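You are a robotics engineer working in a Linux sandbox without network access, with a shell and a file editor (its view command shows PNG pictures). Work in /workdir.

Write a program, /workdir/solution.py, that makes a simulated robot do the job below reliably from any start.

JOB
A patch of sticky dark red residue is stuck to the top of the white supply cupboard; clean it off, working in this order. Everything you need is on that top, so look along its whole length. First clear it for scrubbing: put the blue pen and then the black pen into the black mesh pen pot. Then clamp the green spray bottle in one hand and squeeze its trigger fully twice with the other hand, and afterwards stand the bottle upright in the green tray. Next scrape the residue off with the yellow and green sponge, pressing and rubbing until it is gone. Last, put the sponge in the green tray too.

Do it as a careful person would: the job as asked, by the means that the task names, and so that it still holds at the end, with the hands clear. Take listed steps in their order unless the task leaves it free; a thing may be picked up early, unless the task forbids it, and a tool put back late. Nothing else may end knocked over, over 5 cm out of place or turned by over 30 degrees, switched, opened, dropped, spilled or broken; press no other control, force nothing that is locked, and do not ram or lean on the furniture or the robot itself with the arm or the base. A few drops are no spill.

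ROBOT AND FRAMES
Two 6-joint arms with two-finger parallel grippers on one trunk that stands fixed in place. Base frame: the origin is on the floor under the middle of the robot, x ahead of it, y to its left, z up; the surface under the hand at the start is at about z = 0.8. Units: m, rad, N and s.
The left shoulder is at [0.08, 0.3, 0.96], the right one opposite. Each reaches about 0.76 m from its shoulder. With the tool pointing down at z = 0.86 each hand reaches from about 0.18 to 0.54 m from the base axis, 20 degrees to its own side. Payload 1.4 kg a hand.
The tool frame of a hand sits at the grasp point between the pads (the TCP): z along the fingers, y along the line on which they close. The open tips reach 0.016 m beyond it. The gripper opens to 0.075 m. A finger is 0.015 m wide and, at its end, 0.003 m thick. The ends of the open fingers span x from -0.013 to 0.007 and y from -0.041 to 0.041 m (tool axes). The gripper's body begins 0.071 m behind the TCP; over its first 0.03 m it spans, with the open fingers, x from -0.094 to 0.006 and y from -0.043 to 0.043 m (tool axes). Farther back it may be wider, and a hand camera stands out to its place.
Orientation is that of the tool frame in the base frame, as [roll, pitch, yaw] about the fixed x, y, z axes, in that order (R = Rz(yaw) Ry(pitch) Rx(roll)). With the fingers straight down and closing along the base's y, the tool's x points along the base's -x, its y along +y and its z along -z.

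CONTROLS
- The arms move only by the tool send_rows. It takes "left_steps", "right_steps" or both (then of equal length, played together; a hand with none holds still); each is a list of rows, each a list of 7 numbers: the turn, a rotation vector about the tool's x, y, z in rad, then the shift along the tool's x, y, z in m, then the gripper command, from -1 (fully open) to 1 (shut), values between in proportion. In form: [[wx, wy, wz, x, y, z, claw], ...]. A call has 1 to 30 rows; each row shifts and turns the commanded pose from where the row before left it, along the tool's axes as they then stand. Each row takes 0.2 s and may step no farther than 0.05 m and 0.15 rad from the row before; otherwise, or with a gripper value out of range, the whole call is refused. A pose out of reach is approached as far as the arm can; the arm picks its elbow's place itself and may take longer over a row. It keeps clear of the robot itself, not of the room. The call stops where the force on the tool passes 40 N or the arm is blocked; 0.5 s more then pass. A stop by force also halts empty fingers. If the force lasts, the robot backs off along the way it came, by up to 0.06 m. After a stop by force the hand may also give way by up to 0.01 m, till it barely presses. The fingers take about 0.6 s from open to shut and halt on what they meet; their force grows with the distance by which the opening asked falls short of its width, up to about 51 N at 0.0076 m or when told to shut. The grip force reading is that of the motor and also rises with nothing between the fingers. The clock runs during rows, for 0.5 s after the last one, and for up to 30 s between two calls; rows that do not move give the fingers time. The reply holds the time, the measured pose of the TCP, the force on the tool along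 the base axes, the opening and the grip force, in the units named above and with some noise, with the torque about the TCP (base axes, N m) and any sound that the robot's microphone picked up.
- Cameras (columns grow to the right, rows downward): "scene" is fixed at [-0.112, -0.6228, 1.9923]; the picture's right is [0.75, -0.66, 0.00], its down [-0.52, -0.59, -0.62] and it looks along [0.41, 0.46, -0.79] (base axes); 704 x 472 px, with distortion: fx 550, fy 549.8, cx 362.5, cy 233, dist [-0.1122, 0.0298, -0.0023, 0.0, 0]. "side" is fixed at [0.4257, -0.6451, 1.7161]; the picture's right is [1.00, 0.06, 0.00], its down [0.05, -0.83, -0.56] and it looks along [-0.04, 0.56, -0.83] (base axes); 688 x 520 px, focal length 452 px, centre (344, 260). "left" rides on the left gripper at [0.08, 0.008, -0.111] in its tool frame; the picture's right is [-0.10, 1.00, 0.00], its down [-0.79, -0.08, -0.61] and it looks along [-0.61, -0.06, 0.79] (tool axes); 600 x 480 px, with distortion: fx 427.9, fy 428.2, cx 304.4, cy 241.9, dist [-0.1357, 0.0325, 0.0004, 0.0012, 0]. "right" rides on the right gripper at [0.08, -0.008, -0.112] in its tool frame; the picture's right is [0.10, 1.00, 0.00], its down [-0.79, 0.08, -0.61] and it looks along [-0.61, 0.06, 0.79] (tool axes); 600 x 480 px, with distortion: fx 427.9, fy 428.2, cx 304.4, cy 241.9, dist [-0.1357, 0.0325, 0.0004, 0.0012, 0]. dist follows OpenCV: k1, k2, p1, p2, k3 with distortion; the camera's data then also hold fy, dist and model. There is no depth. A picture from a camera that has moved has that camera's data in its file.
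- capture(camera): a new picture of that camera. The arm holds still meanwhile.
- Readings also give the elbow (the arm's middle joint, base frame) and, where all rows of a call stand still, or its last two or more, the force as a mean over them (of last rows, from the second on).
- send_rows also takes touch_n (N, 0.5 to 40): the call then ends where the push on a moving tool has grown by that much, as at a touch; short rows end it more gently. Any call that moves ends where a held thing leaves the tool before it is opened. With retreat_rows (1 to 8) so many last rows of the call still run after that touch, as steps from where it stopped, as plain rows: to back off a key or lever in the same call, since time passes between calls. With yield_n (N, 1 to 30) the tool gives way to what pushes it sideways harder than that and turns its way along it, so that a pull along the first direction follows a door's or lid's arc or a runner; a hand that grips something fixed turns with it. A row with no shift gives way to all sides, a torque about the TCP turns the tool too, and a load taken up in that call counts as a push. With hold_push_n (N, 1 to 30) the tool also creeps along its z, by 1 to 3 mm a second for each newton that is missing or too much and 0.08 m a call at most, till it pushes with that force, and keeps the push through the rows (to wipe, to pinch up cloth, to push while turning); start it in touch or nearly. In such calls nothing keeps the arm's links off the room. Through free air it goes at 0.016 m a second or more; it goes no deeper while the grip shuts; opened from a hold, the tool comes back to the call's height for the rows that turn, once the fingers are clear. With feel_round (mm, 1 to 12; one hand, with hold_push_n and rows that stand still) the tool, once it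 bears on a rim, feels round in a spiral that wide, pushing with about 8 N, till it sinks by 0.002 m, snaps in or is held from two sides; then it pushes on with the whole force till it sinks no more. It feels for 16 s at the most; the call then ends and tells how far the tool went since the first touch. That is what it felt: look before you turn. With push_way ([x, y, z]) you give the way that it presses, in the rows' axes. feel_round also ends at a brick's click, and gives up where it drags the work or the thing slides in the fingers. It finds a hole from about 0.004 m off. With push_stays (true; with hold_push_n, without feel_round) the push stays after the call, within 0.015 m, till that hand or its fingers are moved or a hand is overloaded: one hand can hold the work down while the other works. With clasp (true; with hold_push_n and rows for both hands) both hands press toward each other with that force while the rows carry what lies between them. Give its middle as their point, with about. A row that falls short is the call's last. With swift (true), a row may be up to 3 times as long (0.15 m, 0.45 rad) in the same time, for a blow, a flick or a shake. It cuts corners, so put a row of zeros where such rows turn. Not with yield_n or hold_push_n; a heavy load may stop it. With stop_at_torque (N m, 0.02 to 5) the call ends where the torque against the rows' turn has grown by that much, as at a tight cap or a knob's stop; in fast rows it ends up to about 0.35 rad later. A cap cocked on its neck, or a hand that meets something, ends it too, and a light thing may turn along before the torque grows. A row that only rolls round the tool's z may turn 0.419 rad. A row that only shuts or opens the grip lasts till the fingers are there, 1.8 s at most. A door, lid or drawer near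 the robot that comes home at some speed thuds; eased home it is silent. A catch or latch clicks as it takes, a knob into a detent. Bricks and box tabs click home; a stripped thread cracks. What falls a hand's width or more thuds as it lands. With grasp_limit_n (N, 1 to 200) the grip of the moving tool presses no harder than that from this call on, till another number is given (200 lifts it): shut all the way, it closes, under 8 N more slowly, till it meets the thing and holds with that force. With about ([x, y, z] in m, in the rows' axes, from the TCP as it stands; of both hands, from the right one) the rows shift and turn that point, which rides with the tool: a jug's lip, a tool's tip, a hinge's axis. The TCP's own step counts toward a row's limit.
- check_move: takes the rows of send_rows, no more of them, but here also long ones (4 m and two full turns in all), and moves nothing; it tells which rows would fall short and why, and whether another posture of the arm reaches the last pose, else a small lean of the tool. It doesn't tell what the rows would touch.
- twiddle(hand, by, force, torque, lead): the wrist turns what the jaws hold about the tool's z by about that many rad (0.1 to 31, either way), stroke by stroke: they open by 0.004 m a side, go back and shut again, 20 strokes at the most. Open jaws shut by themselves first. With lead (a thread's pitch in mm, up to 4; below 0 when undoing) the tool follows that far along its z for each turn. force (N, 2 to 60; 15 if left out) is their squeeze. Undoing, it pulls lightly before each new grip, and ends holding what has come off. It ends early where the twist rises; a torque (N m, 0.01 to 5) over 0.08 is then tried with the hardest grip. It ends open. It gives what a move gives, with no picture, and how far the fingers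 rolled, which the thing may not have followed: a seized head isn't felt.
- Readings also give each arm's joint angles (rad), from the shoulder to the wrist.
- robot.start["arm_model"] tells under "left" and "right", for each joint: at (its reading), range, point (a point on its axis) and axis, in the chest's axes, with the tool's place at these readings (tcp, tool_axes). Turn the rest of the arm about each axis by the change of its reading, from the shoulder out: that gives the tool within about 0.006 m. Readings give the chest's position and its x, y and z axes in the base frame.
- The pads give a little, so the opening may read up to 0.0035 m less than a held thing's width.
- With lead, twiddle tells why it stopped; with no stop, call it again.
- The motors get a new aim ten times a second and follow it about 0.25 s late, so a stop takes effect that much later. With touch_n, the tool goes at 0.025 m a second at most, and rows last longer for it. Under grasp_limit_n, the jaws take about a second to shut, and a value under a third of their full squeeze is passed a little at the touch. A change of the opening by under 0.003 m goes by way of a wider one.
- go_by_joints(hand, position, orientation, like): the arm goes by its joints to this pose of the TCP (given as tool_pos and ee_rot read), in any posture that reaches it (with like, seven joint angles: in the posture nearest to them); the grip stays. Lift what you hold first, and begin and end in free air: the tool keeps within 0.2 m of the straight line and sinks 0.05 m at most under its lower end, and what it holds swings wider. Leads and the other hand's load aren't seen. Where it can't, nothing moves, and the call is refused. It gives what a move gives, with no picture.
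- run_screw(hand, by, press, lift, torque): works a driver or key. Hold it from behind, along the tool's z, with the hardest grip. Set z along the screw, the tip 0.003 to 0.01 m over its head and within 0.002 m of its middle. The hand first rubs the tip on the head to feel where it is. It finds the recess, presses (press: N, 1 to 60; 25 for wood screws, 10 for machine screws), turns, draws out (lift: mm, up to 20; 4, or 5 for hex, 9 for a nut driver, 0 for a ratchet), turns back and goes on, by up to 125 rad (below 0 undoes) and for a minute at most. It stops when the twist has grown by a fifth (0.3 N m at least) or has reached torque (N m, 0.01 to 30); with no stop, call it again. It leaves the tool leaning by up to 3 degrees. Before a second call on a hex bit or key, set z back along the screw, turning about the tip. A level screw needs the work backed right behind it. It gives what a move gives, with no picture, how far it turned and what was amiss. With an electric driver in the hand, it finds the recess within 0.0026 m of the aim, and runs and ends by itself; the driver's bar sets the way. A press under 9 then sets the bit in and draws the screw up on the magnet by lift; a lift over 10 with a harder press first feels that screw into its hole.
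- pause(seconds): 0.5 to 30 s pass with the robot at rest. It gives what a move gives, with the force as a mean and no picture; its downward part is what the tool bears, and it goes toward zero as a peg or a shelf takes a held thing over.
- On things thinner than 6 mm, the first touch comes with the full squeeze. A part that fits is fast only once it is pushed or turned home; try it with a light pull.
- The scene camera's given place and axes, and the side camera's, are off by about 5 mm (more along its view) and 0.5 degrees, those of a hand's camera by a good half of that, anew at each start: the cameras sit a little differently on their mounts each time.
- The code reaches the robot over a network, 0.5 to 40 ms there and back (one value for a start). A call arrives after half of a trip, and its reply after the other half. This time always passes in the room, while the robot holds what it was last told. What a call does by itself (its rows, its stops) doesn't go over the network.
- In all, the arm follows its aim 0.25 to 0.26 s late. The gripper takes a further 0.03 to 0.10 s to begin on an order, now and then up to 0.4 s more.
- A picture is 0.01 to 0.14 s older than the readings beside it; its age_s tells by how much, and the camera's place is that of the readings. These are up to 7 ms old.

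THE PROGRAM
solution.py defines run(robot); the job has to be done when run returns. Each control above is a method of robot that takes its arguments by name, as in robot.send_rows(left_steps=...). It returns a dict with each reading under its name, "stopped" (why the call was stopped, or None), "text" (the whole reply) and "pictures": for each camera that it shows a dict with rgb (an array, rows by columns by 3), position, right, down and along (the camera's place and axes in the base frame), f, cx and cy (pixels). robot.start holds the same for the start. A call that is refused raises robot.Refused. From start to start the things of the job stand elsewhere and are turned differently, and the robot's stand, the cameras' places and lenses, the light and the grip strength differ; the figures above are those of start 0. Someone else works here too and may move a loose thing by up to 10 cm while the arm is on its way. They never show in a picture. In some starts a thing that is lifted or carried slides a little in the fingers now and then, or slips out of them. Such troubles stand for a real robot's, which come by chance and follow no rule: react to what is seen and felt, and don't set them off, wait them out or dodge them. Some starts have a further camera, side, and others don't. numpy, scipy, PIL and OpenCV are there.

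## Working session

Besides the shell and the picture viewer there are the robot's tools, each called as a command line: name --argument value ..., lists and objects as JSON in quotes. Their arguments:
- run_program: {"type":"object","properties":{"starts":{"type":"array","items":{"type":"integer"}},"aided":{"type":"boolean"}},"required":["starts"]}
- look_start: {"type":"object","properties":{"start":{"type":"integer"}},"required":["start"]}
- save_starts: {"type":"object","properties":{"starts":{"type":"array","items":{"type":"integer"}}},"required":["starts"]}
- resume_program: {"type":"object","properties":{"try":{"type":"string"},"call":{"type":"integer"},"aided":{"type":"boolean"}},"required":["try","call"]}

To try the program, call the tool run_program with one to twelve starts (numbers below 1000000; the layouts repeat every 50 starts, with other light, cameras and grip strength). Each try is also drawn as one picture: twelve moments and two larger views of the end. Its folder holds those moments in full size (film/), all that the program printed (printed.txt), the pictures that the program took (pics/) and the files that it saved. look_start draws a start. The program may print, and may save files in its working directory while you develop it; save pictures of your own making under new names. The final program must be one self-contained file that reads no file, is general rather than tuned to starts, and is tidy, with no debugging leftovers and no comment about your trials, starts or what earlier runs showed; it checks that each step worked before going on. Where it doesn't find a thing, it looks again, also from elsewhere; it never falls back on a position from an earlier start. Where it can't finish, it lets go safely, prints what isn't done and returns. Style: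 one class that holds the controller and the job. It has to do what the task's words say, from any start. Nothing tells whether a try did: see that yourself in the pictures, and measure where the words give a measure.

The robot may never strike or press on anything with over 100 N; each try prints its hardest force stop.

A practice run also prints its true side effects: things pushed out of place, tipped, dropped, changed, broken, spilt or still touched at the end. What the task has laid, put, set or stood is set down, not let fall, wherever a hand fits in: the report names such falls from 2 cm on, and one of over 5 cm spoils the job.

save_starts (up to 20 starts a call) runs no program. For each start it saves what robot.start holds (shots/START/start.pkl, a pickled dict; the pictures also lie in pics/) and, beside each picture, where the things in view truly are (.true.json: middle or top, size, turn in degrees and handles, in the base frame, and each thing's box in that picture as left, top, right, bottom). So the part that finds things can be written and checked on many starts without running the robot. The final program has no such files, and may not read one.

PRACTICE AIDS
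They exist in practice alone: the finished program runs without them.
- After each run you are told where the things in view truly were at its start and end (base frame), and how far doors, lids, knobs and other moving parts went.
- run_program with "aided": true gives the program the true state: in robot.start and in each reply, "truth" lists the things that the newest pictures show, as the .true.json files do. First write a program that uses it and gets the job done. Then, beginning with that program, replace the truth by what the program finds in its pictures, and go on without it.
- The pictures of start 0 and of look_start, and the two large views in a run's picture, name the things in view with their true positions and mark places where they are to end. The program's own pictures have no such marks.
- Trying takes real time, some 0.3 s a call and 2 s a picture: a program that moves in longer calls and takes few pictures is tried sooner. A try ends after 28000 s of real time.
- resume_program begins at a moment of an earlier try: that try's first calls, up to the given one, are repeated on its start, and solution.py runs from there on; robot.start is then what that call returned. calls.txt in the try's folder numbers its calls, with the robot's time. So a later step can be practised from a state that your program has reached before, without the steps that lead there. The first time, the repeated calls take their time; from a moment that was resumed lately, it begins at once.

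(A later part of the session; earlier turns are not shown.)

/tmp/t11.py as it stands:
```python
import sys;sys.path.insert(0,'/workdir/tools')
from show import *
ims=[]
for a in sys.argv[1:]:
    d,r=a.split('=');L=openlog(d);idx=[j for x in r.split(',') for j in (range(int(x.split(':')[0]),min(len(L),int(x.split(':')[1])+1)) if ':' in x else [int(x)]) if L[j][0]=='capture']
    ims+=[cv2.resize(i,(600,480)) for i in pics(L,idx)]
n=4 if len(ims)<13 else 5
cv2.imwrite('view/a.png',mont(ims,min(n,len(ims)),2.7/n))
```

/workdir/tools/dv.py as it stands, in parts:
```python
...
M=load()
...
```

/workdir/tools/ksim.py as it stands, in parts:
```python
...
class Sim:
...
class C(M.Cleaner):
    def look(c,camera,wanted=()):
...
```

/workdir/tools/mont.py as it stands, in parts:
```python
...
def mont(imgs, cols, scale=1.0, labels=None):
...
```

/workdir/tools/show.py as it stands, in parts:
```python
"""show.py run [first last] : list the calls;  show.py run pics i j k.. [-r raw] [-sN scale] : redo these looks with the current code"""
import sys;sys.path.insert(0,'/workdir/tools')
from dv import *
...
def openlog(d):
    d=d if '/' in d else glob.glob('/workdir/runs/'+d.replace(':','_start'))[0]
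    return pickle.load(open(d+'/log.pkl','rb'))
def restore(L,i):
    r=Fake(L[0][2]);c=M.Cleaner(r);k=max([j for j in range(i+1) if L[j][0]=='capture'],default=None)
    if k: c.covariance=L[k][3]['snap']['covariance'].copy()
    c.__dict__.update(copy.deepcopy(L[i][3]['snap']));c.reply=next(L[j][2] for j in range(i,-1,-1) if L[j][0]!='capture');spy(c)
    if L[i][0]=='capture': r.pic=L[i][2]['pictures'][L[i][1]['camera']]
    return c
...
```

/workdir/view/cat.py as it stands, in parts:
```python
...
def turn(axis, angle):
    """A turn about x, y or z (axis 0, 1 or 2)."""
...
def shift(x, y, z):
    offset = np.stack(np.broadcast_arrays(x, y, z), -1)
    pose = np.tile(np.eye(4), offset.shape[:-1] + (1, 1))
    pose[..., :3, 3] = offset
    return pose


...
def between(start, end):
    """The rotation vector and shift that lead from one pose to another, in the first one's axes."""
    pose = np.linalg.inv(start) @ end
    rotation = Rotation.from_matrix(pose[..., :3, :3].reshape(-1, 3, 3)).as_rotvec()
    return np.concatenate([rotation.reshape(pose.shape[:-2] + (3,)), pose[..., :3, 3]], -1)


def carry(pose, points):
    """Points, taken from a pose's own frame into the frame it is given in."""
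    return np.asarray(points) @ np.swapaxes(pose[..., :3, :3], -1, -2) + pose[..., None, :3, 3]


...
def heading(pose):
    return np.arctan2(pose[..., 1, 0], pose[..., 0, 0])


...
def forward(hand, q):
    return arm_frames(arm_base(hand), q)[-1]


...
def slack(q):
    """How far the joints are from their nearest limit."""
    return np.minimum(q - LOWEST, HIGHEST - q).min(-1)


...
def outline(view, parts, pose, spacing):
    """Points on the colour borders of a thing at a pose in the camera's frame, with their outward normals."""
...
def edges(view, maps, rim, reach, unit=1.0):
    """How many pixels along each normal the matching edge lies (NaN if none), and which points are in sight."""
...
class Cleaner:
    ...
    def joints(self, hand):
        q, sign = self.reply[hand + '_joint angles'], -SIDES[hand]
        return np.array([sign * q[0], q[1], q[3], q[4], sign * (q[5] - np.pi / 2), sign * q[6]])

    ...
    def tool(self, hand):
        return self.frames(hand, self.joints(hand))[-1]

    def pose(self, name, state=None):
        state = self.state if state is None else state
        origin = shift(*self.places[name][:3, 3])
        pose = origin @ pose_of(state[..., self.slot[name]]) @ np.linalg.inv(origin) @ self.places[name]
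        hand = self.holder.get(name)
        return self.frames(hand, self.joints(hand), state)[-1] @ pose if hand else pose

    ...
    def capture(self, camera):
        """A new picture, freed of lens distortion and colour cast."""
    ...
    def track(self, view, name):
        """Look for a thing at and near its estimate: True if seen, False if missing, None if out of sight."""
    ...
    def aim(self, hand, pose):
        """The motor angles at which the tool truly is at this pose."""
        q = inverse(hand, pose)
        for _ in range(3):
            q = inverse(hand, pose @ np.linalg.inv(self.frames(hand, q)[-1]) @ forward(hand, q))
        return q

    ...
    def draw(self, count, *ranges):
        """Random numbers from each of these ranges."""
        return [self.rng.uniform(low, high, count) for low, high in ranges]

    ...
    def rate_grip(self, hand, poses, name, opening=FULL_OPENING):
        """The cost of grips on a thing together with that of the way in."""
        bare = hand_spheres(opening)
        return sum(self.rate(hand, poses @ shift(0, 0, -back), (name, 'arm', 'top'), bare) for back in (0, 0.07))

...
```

View /workdir/view/a.png

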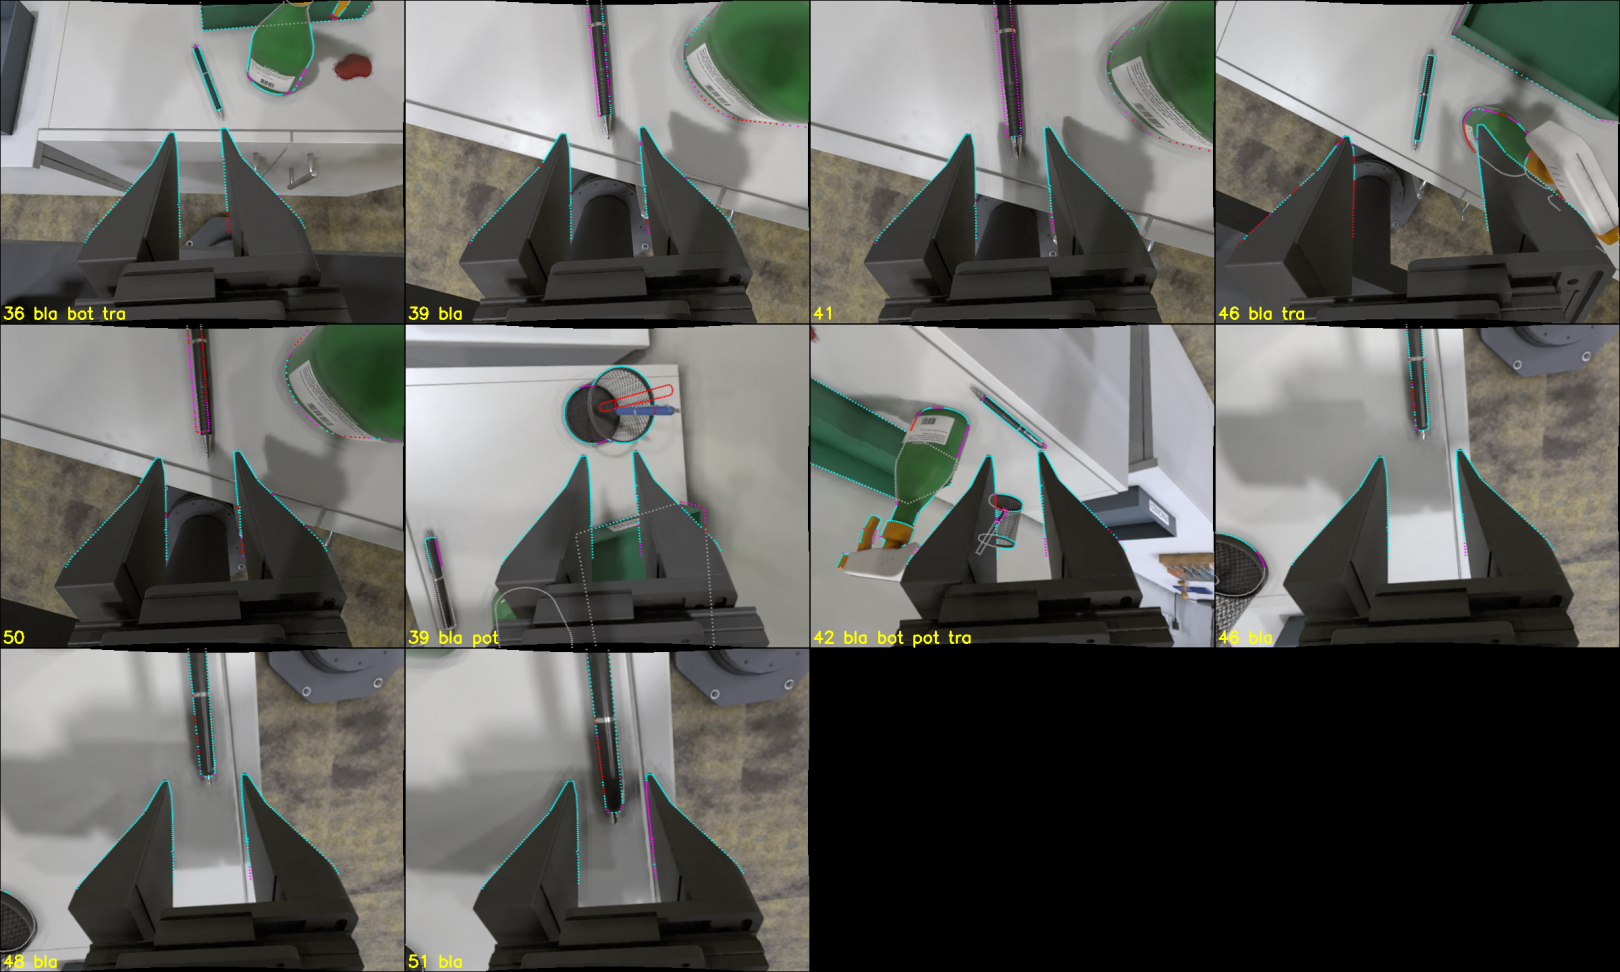

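```bash
cd /workdir; export OMP_NUM_THREADS=1; cat > /tmp/t12.py <<'E'
import sys;sys.path.insert(0,'/workdir/tools')
from show import *
d,name=sys.argv[1:3];L=openlog(d);ims=[]
fo=M.fit_outline
for i in map(int,sys.argv[3:]):
    c=restore(L,i);v=c.capture(L[i][1]['camera'])
    def f(view,maps,parts,prior,spread,pose,reach):
        r=fo(view,maps,parts,prior,spread,pose,reach)
        print(i,'start',M.between(prior,pose)[3:]*1e3,'reach %.1f'%reach,'sd',np.sqrt(np.diag(spread))*1e3,r and 'sup %.2f seen %.2f n %d surprise %.1f'%(r.support,r.seen,r.count,r.surprise),r and M.between(prior,r.pose)*1e3)
        if r:
            im=np.clip(np.nan_to_num(view.rgb[...,::-1])**.6*240,0,255).astype('uint8');im=cv2.resize(im,None,fx=2,fy=2,interpolation=cv2.INTER_CUBIC)
            rim=M.outline(view,parts,r.pose,3);u=np.clip(0.0006*view.focal/np.linalg.norm(M.carry(r.pose,parts[0][1]).mean(0)),1,2.5);off,vis=M.edges(view,maps,rim,3,u)
            for p,o,vv,n in zip(rim.pixels,off,vis,rim.normals):
                if vv: cv2.circle(im,tuple(np.rint(p*2+.5).astype(int)),1,(255,255,0) if abs(o)<1.3*u else (0,0,255) if np.isnan(o) else (255,0,255),-1)
            m=rim.pixels[vis].mean(0);ims.append(cv2.warpAffine(im,np.array([[1,0,120-2*m[0]],[0,1,200-2*m[1]]]),(240,400)))
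        return r
    M.fit_outline=f;print(c.track(v,name));M.fit_outline=fo
cv2.imwrite('view/a.png',mont(ims[:16],8,.9))
E
python3 /tmp/t12.py 018:6 'black pen' 39 41 50; python3 tools/show.py 018:3 10 36 | cut -c1-150
```

```text
39 start [-0.  0.  0.] reach 14.2 sd [10.063  9.474  9.454  2.996  3.105  2.854] sup 0.51 seen 0.64 n 96 surprise 1.4 [-1.488  0.734 -3.495 -0.596 -3.558  0.588]
39 start [-9.99  -4.103  1.847] reach 14.2 sd [10.063  9.474  9.454  2.996  3.105  2.854] sup 0.52 seen 0.63 n 94 surprise 1.2 [-1.262  0.612 -3.681 -0.514 -3.222  0.97 ]
39 start [-0.  0.  0.] reach 14.2 sd [ 10.063   9.51  150.282  15.465  15.522   2.88 ] sup 0.50 seen 0.64 n 96 surprise 0.1 [ -0.019  -0.074 -10.279  -0.612  -3.641   0.581]
39 start [-12.38   -3.91    2.355] reach 14.2 sd [ 10.063   9.51  150.282  15.465  15.522   2.88 ] sup 0.49 seen 0.74 n 111 surprise 0.6 [  0.044   0.053  -7.147 -10.779  -3.558   0.322]
True
41 start [0. 0. 0.] reach 16.6 sd [10.444  9.762  9.649  3.093  3.274  2.941] sup 0.52 seen 0.64 n 96 surprise 1.2 [-0.773  0.381 -3.742 -0.443 -3.157  1.51 ]
41 start [-9.989 -4.133  1.792] reach 16.6 sd [10.444  9.762  9.649  3.093  3.274  2.941] sup 0.37 seen 0.66 n 99 surprise 1.1 [-0.704  0.313 -3.205 -0.437 -2.958  1.545]
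41 start [0. 0. 0.] reach 16.6 sd [ 10.444   9.799 150.294  15.488  15.552   2.965] sup 0.64 seen 0.65 n 97 surprise 0.3 [ -0.081  -0.254 -15.17   -0.512  -3.432   1.406]
41 start [-9.989 -4.133  1.792] reach 16.6 sd [ 10.444   9.799 150.294  15.488  15.552   2.965] sup 0.55 seen 0.74 n 111 surprise 0.6 [  0.072  -0.154  22.207 -10.389  -1.988   0.974]
False
50 start [-0.  0.  0.] reach 14.5 sd [10.263  9.95   8.504  2.799  3.119  2.912] sup 0.51 seen 0.59 n 89 surprise 1.7 [-0.087 -1.137  1.879 -2.335 -2.99   0.577]
50 start [-2.787 -4.708  0.283] reach 14.5 sd [10.263  9.95   8.504  2.799  3.119  2.912] sup 0.51 seen 0.59 n 89 surprise 1.8 [-0.04  -1.06   0.7   -2.32  -3.232  0.903]
50 start [-0.  0.  0.] reach 14.5 sd [ 10.263   9.989 150.246  15.454  15.534   2.951] sup 0.55 seen 0.61 n 91 surprise 0.2 [  0.121  -0.182 -19.038  -2.477  -5.127   0.807]
50 start [-2.787 -4.708  0.283] reach 14.5 sd [ 10.263   9.989 150.246  15.454  15.534   2.951] sup 0.58 seen 0.59 n 88 surprise 0.2 [  0.148  -0.204 -20.958  -2.477  -5.098   0.904]
False
10 PIC left inspect<tour<find<lift_pen<stow_pen :: tra 6 -1 0 | pot 6 0 0 | blu 5 -0 -0 | bla 1 -0 -0 
11 l 3 grip<reach_for<lift_pen<stow_pen<attempt<wor t26 [0.313 0.279 0.943] miss [ 1 -1  1] op 0.0399 gf 0 F [0 0 2] 
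12 l 10 travel<reach_for<lift_pen<stow_pen<attempt t29 [0.444 0.25  0.883] miss [0 0 2] op 0.0399 gf 0 F [-4  2  0] 
13 PIC left check<reach_for<lift_pen<stow_pen<attempt :: pot 6 1 0 | blu 7 1 0 | bla 4 2 -0 
14 l 4 glide<reach_for<lift_pen<stow_pen<attempt t31 [0.457 0.254 0.85 ] miss [0 0 0] op 0.0399 gf 0 F [ 3 -1  1] 
15 PIC left check<reach_for<lift_pen<stow_pen<attempt :: pot 6 1 0 | blu 7 1 0 | bla 4 2 -0 
16 l 3 glide<reach_for<lift_pen<stow_pen<attempt t32 [0.46  0.255 0.847] miss [1 0 2] op 0.0399 gf 0 F [1 0 1] 
17 l 5 glide<reach_for<lift_pen<stow_pen<attempt t34 [0.467 0.257 0.816] miss [-1 -1  1] op 0.0399 gf 0 F [-2 -1  2] 
18 PIC left check<reach_for<lift_pen<stow_pen<attempt :: blu 6 0 0 | bla 3 2 -0 
19 l 3 grip<clasp<lift_pen<stow_pen<attempt<work t37 [0.47  0.256 0.819] miss [ 2 -1  2] op 0.0000 gf 22 F [-1 -1  2] 
20 l 3 grip<recover<attempt<work t38 [0.47  0.256 0.819] miss [ 2 -1  2] op 0.0300 gf 0 F [0 0 1] 
21 l 6 glide<back_off<recover<attempt<work t40 [0.445 0.249 0.888] miss [-1  0 -5] op 0.0300 gf 0 F [ 2  0 -2] 
22 r 3 grip<recover<attempt<work t41 [ 0.157 -0.55   1.158] miss [-1  0 -2] op 0.0750 gf 0 F [ 2 -1  2] 
23 l 11 travel<inspect<tour<find<lift_pen t45 [0.399 0.423 0.991] miss [ 0  0 -3] op 0.0300 gf 0 F [ 1 -1 -2] 
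24 PIC left inspect<tour<find<lift_pen<stow_pen :: tra 8 -1 0 | bot 7 0 0 | pot 7 -0 0 | blu 9 -1 1 t0/54 | bla 4 1 -0 
25 l 3 grip<reach_for<lift_pen<stow_pen<attempt<wor t49 [0.392 0.424 0.995] miss [ 0  0 -2] op 0.0399 gf 0 F [ 1 -1 -2] 
26 l 11 travel<reach_for<lift_pen<stow_pen<attempt t52 [0.479 0.287 0.887] miss [0 0 2] op 0.0399 gf 0 F [-7  1 -1] 
27 PIC left check<reach_for<lift_pen<stow_pen<attempt :: tra 7 -1 -0 | pot 6 -0 0 | blu 8 -1 1 t0/54 | bla 4 0 -0 
28 l 4 glide<reach_for<lift_pen<stow_pen<attempt t54 [0.483 0.285 0.855] miss [1 1 3] op 0.0399 gf 0 F [0 1 1] 
29 PIC left check<reach_for<lift_pen<stow_pen<attempt :: pot 5 -0 0 | blu 8 -1 1 t0/54 | bla 4 0 -0 
30 l 3 glide<reach_for<lift_pen<stow_pen<attempt t55 [0.482 0.284 0.848] miss [0 0 2] op 0.0399 gf 0 F [-2  0  0] 
31 l 5 glide<reach_for<lift_pen<stow_pen<attempt t57 [0.487 0.282 0.819] miss [0 0 3] op 0.0399 gf 0 F [-1  0  1] 
32 PIC left check<reach_for<lift_pen<stow_pen<attempt :: blu 7 -1 1 t0/54 | bla 3 0 -0 
33 l 3 grip<clasp<lift_pen<stow_pen<attempt<work t60 [0.486 0.283 0.817] miss [0 0 0] op 0.0115 gf 22 F [1 1 1] 
34 l 5 glide<back_off<lift_pen<stow_pen<attempt t61 [0.483 0.284 0.856] miss [-2  0 -6] op 0.0115 gf 21 F [ 0  0 -2] 
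35 PIC left lift_pen<stow_pen<attempt<work :: blu* 9 -2 1 t3/52 | bla 3 0 -0 
```

View /workdir/view/a.png

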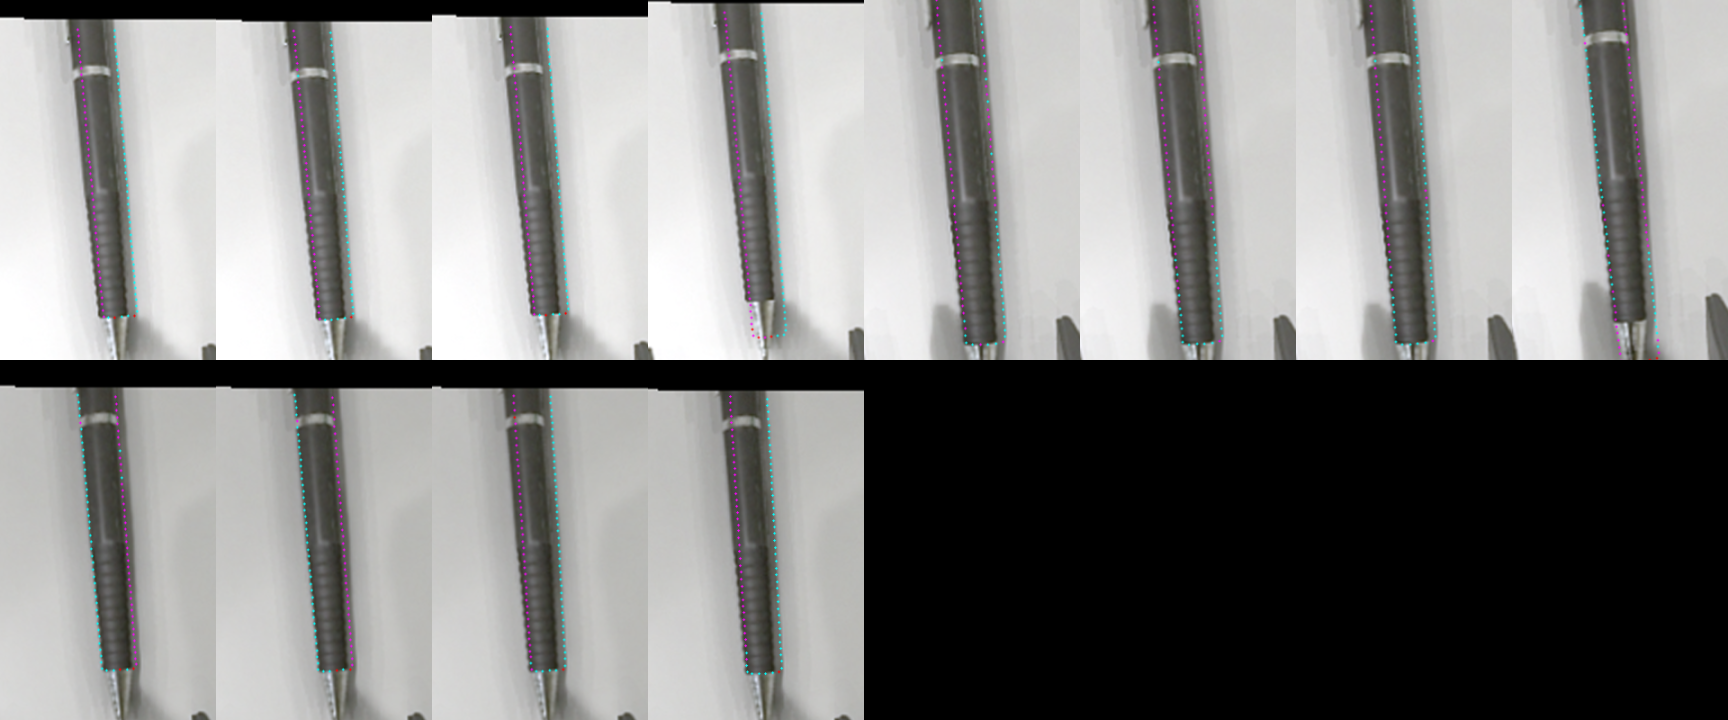

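```bash
cd /workdir; export OMP_NUM_THREADS=1; cat > /tmp/t13.py <<'E'
import sys;sys.path.insert(0,'/workdir/tools')
from ksim import *
M.note=lambda *a:0
for S in range(30):
    s=Sim(S,0);c=s.c=C(s);c.look('scene');out=[]
    for name in('blue pen','black pen'):
        P=c.pose(name);o='(%.2f %.2f %4.0f)'%(*P[:2,3],np.degrees(M.heading(P)))
        for end in(0,1):
            tilt,roll,along=c.draw(1500,(-.6,.6),(-.2,.2),(.03,.044))
            g=M.turn(2,np.pi*end)@M.shift(-along,0,-.005)@M.turn(0,np.pi+roll)@M.turn(1,tilt)@M.shift(0,0,-.016)
            cost=c.rate_grip('left',P@g,name,.03)+4*abs(roll)+abs(tilt-.2);k=cost.argmin();q=c.aim('left',P@g);sl=M.slack(q)>.05
            o+=' %4.1f t%5.2f'%(cost[k],tilt[k]) if np.isfinite(cost[k]) else ' reach     ' if not sl.any() else ' blocked   '
        out.append(o)
    print(S,' | '.join(out),'bottle',c.pose('bottle')[:2,3],'pot',c.pose('pot')[:2,3])
E
python3 /tmp/t13.py
```

```text
0 (0.41 0.21   28)  1.5 t 0.52  0.1 t 0.07 | (0.37 0.03   56)  0.2 t 0.23  0.0 t 0.18 bottle [ 0.44 -0.1 ] pot [0.664 0.173]
1 (0.51 0.25  124)  0.5 t-0.32  1.5 t 0.53 | (0.42 0.16  -71)  0.8 t 0.55  0.3 t-0.07 bottle [ 0.405 -0.023] pot [0.685 0.29 ]
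2 (0.43 0.32  -73)  0.0 t 0.19  0.0 t 0.20 | (0.51 0.22 -109)  0.3 t-0.06  0.0 t 0.18 bottle [0.489 0.   ] pot [0.665 0.341]
3 (0.40 0.17   14) reach       0.2 t-0.04 | (0.44 0.29  137)  0.6 t-0.37 reach      bottle [0.398 0.04 ] pot [0.59  0.225]
4 (0.43 0.07  -60) reach       0.7 t-0.47 | (0.40 0.21    8) reach       0.2 t 0.03 bottle [ 0.457 -0.083] pot [0.706 0.139]
5 (0.40 0.04 -138)  1.7 t-0.38  3.2 t-0.33 | (0.32 0.24 -108)  0.0 t 0.21  0.0 t 0.18 bottle [ 0.39 -0.05] pot [0.5  0.21]
6 (0.41 0.08 -160)  0.8 t-0.28  0.8 t 0.53 | (0.41 0.22  124)  0.2 t 0.06  1.4 t 0.55 bottle [ 0.422 -0.022] pot [0.655 0.303]
7 (0.49 0.27   44)  2.4 t 0.33  0.3 t-0.07 | (0.42 0.12  -19) reach       0.5 t-0.30 bottle [ 0.404 -0.029] pot [0.662 0.273]
8 (0.41 0.08  174)  0.6 t-0.24 reach      | (0.47 0.30 -140)  0.3 t-0.05 reach      bottle [ 0.392 -0.03 ] pot [0.668 0.262]
9 (0.47 0.26  -64)  0.2 t 0.40  0.2 t-0.01 | (0.40 0.10  -93)  0.1 t 0.18  0.8 t 0.22 bottle [0.486 0.043] pot [0.625 0.283]
10 (0.43 0.10 -103)  0.7 t 0.13  0.9 t-0.02 | (0.37 0.26   53)  0.0 t 0.21  1.4 t-0.57 bottle [ 0.314 -0.047] pot [0.501 0.305]
11 (0.35 0.05 -141)  0.0 t 0.19  0.8 t-0.31 | (0.45 0.17  -39) reach       1.3 t-0.54 bottle [ 0.347 -0.085] pot [0.588 0.136]
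12 (0.40 0.01  -47) reach       2.3 t-0.58 | (0.47 0.25 -105)  0.1 t 0.16  0.0 t 0.18 bottle [ 0.44 -0.1 ] pot [0.656 0.184]
13 (0.47 0.06   35)  1.0 t 0.56  0.7 t-0.23 | (0.51 0.20  176)  0.5 t-0.25 reach      bottle [ 0.492 -0.032] pot [0.673 0.183]
14 (0.34 0.20   76)  0.0 t 0.19  0.0 t 0.20 | (0.40 0.00 -125)  1.8 t-0.09  1.9 t-0.56 bottle [ 0.342 -0.107] pot [0.493 0.232]
15 (0.37 0.15  107)  0.3 t-0.05  0.6 t 0.53 | (0.49 0.16   87)  0.5 t-0.04  2.1 t-0.44 bottle [ 0.411 -0.038] pot [0.524 0.31 ]
16 (0.42 -0.01  170)  1.2 t-0.38 reach      | (0.46 0.11   92)  0.4 t-0.07  0.1 t 0.27 bottle [ 0.44 -0.1 ] pot [0.677 0.249]
17 (0.52 0.20  151)  0.6 t-0.40 reach      | (0.43 0.04   26)  0.2 t 0.36  0.4 t-0.18 bottle [ 0.44 -0.1 ] pot [0.677 0.152]
18 (0.53 0.34 -157)  0.4 t-0.22 reach      | (0.39 0.12   70)  1.6 t-0.58  0.0 t 0.18 bottle [0.429 0.003] pot [0.566 0.228]
19 (0.44 0.14    0) reach       0.8 t-0.18 | (0.51 0.23 -135)  0.4 t-0.14  2.0 t 0.18 bottle [ 0.523 -0.007] pot [0.637 0.203]
20 (0.40 0.09 -129)  1.3 t-0.45  1.2 t-0.31 | (0.37 0.21  179)  0.1 t 0.09 reach      bottle [ 0.398 -0.037] pot [0.562 0.289]
21 (0.45 0.20 -159)  0.3 t-0.05 reach      | (0.52 0.28 -178)  0.6 t-0.35 reach      bottle [0.466 0.047] pot [0.687 0.256]
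22 (0.45 0.28   -8) reach       0.7 t-0.04 | (0.30 -0.10  103)  0.4 t-0.20 reach      bottle [ 0.403 -0.024] pot [0.538 0.165]
23 (0.35 0.06  119)  2.3 t-0.60 reach      | (0.40 0.25  115)  0.2 t-0.02  0.1 t 0.27 bottle [ 0.39 -0.05] pot [0.596 0.222]
24 (0.42 0.08  -50) reach       0.9 t-0.60 | (0.35 0.26   80)  0.0 t 0.21  0.0 t 0.18 bottle [ 0.422 -0.045] pot [0.619 0.293]
25 (0.37 -0.03  -85) reach      blocked    | (0.38 0.23  142)  0.6 t 0.12 reach      bottle [ 0.44 -0.05] pot [0.529 0.237]
26 (0.40 0.03  -37) reach       0.6 t-0.32 | (0.38 0.23   -1) reach       0.7 t-0.44 bottle [ 0.375 -0.091] pot [0.525 0.219]
27 (0.40 0.21   29)  1.5 t 0.51  0.2 t 0.03 | (0.39 0.11 -178)  2.3 t 0.02 reach      bottle [0.443 0.032] pot [0.594 0.27 ]
28 (0.39 0.08 -126)  0.3 t-0.13  1.1 t-0.55 | (0.40 0.25  137)  0.2 t-0.02 reach      bottle [ 0.394 -0.053] pot [0.682 0.258]
29 (0.36 0.22  -89)  0.0 t 0.19  0.0 t 0.20 | (0.35 0.01 -115)  0.0 t 0.21  1.7 t-0.52 bottle [ 0.39 -0.1 ] pot [0.54  0.245]
```

```bash
cd /workdir; export OMP_NUM_THREADS=1; cat > /tmp/t14.py <<'E'
import sys;sys.path.insert(0,'/workdir/tools')
from show import *
for d in sys.argv[1:]:
    L=openlog(d)
    for i,(n,kw,rep,note) in enumerate(L):
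        if note and n=='send_rows' and note['fn'][2:4]==['clasp','lift_pen']:
            o=[]
            for j in (i-2,i,i+1):
                c=restore(L,j);T=c.tool('left');w=c.reply['left_opening'];tips=M.carry(T,[(0,w/2,.016),(0,-w/2,.016)])
                o.append('tipz %4.1f %4.1f x %.3f %.3f miss %s F %s w %.4f'%(*(1e3*(tips[:,2]-.8)),*tips[:,0],np.round(1e3*(M.forward('left',c.joints('left'))-M.forward('left',c.target['left']))[:3,3]).astype(int),np.round(c.reply['left_ft_force']).astype(int),w))
            print(d,i,' | '.join(o[:2] if 'lift_pen' in L[i+1][3]['fn'] else o))
E
python3 /tmp/t14.py 018:{9,2,3,5,6,7,8} 017:{0,1}; python3 /tmp/t11.py 018:3=18,24,32,35 018:9=65,79,93,108
```

```text
018:9 21 tipz  1.7  2.1 x 0.431 0.467 miss [0 0 2] F [0 0 2] w 0.0400 | tipz  3.0  3.1 x 0.445 0.455 miss [1 0 2] F [-1  2  2] w 0.0114
018:9 52 tipz  2.8  3.0 x 0.379 0.419 miss [1 0 3] F [1 1 2] w 0.0402 | tipz  3.0  2.9 x 0.383 0.410 miss [-2  0  2] F [0 1 3] w 0.0277 | tipz  6.1  2.5 x 0.354 0.411 miss [-15   1   4] F [-2  2  6] w 0.0573
018:9 66 tipz  2.0  2.3 x 0.379 0.420 miss [1 1 2] F [0 1 4] w 0.0407 | tipz  2.8  3.1 x 0.383 0.413 miss [0 0 3] F [-1  3  4] w 0.0297 | tipz  5.9  2.7 x 0.352 0.412 miss [-16   3   4] F [-1  2  5] w 0.0599
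018:9 80 tipz  3.6  3.9 x 0.380 0.420 miss [1 0 4] F [3 1 3] w 0.0401 | tipz  3.0  3.2 x 0.382 0.413 miss [0 0 4] F [-1  2  3] w 0.0315 | tipz  6.4  3.5 x 0.353 0.414 miss [-14   2   5] F [0 0 4] w 0.0616
018:9 94 tipz  2.5  2.8 x 0.379 0.419 miss [1 1 3] F [-1  2  3] w 0.0398 | tipz  2.5  2.8 x 0.382 0.415 miss [0 1 3] F [-1  2  4] w 0.0327 | tipz  6.0  3.6 x 0.353 0.415 miss [-14   2   5] F [-2  2  4] w 0.0625
018:9 108 tipz  2.9  3.0 x 0.378 0.418 miss [1 0 3] F [0 2 3] w 0.0400 | tipz  2.7  2.7 x 0.382 0.413 miss [-1  0  3] F [0 2 3] w 0.0309 | tipz  5.8  2.5 x 0.353 0.413 miss [-14   1   4] F [-1  2  6] w 0.0600
018:9 124 tipz  3.0  3.4 x 0.379 0.419 miss [1 0 3] F [0 0 3] w 0.0398 | tipz  3.6  3.9 x 0.383 0.414 miss [0 0 3] F [-1  1  4] w 0.0309 | tipz  7.5  4.1 x 0.349 0.410 miss [-18   1   5] F [0 1 4] w 0.0609
018:2 19 tipz  4.6  4.8 x 0.396 0.434 miss [1 1 5] F [-1  1  4] w 0.0399 | tipz  3.0  3.0 x 0.408 0.419 miss [-1  1  4] F [-2  0  4] w 0.0111
018:2 47 tipz  2.4  1.9 x 0.522 0.484 miss [0 0 2] F [ 1 -1  2] w 0.0400 | tipz -2.7 -2.8 x 0.506 0.499 miss [0 1 0] F [0 0 1] w 0.0081
018:3 19 tipz  6.9 -4.5 x 0.485 0.459 miss [-1 -1  1] F [-2 -1  2] w 0.0399 | tipz  4.3  4.3 x 0.475 0.475 miss [ 2 -1  2] F [-1 -1  2] w 0.0000 | tipz  8.6  0.0 x 0.484 0.465 miss [ 2 -1  2] F [0 0 1] w 0.0300
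018:3 33 tipz  2.7  2.7 x 0.499 0.480 miss [0 0 3] F [-1  0  1] w 0.0399 | tipz  1.4  1.4 x 0.491 0.486 miss [0 0 0] F [1 1 1] w 0.0115
018:3 62 tipz  1.7  1.6 x 0.438 0.448 miss [ 1 -1  2] F [-2  0  2] w 0.0401 | tipz  2.5  2.5 x 0.443 0.445 miss [ 1 -1  2] F [0 1 1] w 0.0083
018:5 25 tipz  2.1  2.3 x 0.330 0.367 miss [1 1 2] F [-1  2  4] w 0.0399 | tipz  2.3  2.3 x 0.342 0.352 miss [1 0 3] F [-2  0  3] w 0.0109
018:5 50 tipz  1.9 13.7 x 0.426 0.452 miss [-2  1  8] F [-9  5  5] w 0.0408 | tipz  3.4  6.2 x 0.442 0.447 miss [ 3 -2  5] F [-1  0  2] w 0.0090
018:6 19 tipz  3.3  2.3 x 0.461 0.428 miss [1 0 3] F [0 0 2] w 0.0398 | tipz -0.8 -1.0 x 0.447 0.438 miss [-2  1 -1] F [-1  0  0] w 0.0115
018:7 19 tipz  2.8  3.7 x 0.507 0.536 miss [1 1 3] F [ 1 -1  2] w 0.0401 | tipz  0.9  0.9 x 0.515 0.520 miss [-1  3  1] F [-5 -1  1] w 0.0081
018:7 48 tipz  3.5  4.5 x 0.467 0.454 miss [-2  0  4] F [-4  2  3] w 0.0400 | tipz  3.5  3.6 x 0.466 0.463 miss [1 0 4] F [-2  2  4] w 0.0084
018:8 19 tipz  2.6  3.4 x 0.490 0.515 miss [2 0 3] F [ 1 -1  2] w 0.0399 | tipz  0.6  0.8 x 0.498 0.505 miss [1 0 0] F [0 0 1] w 0.0111
018:8 48 tipz  0.5  0.6 x 0.450 0.446 miss [ 0 -1  0] F [0 1 2] w 0.0402 | tipz  0.2  0.2 x 0.448 0.447 miss [0 1 0] F [ 2 -1  3] w 0.0110
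017:0 28 tipz  1.2  1.5 x 0.473 0.492 miss [ 0 -1  2] F [-1  0  2] w 0.0401 | tipz  0.8  0.8 x 0.480 0.484 miss [0 0 0] F [4 0 3] w 0.0083
017:0 56 tipz  2.5  2.6 x 0.369 0.402 miss [0 0 2] F [2 0 4] w 0.0403 | tipz  3.6  3.5 x 0.380 0.387 miss [-2  0  2] F [-3  2  3] w 0.0083
017:1 19 tipz  2.6  1.8 x 0.544 0.511 miss [2 0 3] F [-8  2  1] w 0.0399 | tipz -0.1 -0.2 x 0.531 0.521 miss [0 0 0] F [-2  0  2] w 0.0113
017:1 48 tipz  1.5  1.3 x 0.448 0.410 miss [1 0 2] F [-3  0  2] w 0.0401 | tipz -1.0 -1.0 x 0.431 0.423 miss [0 0 0] F [0 1 1] w 0.0087
```

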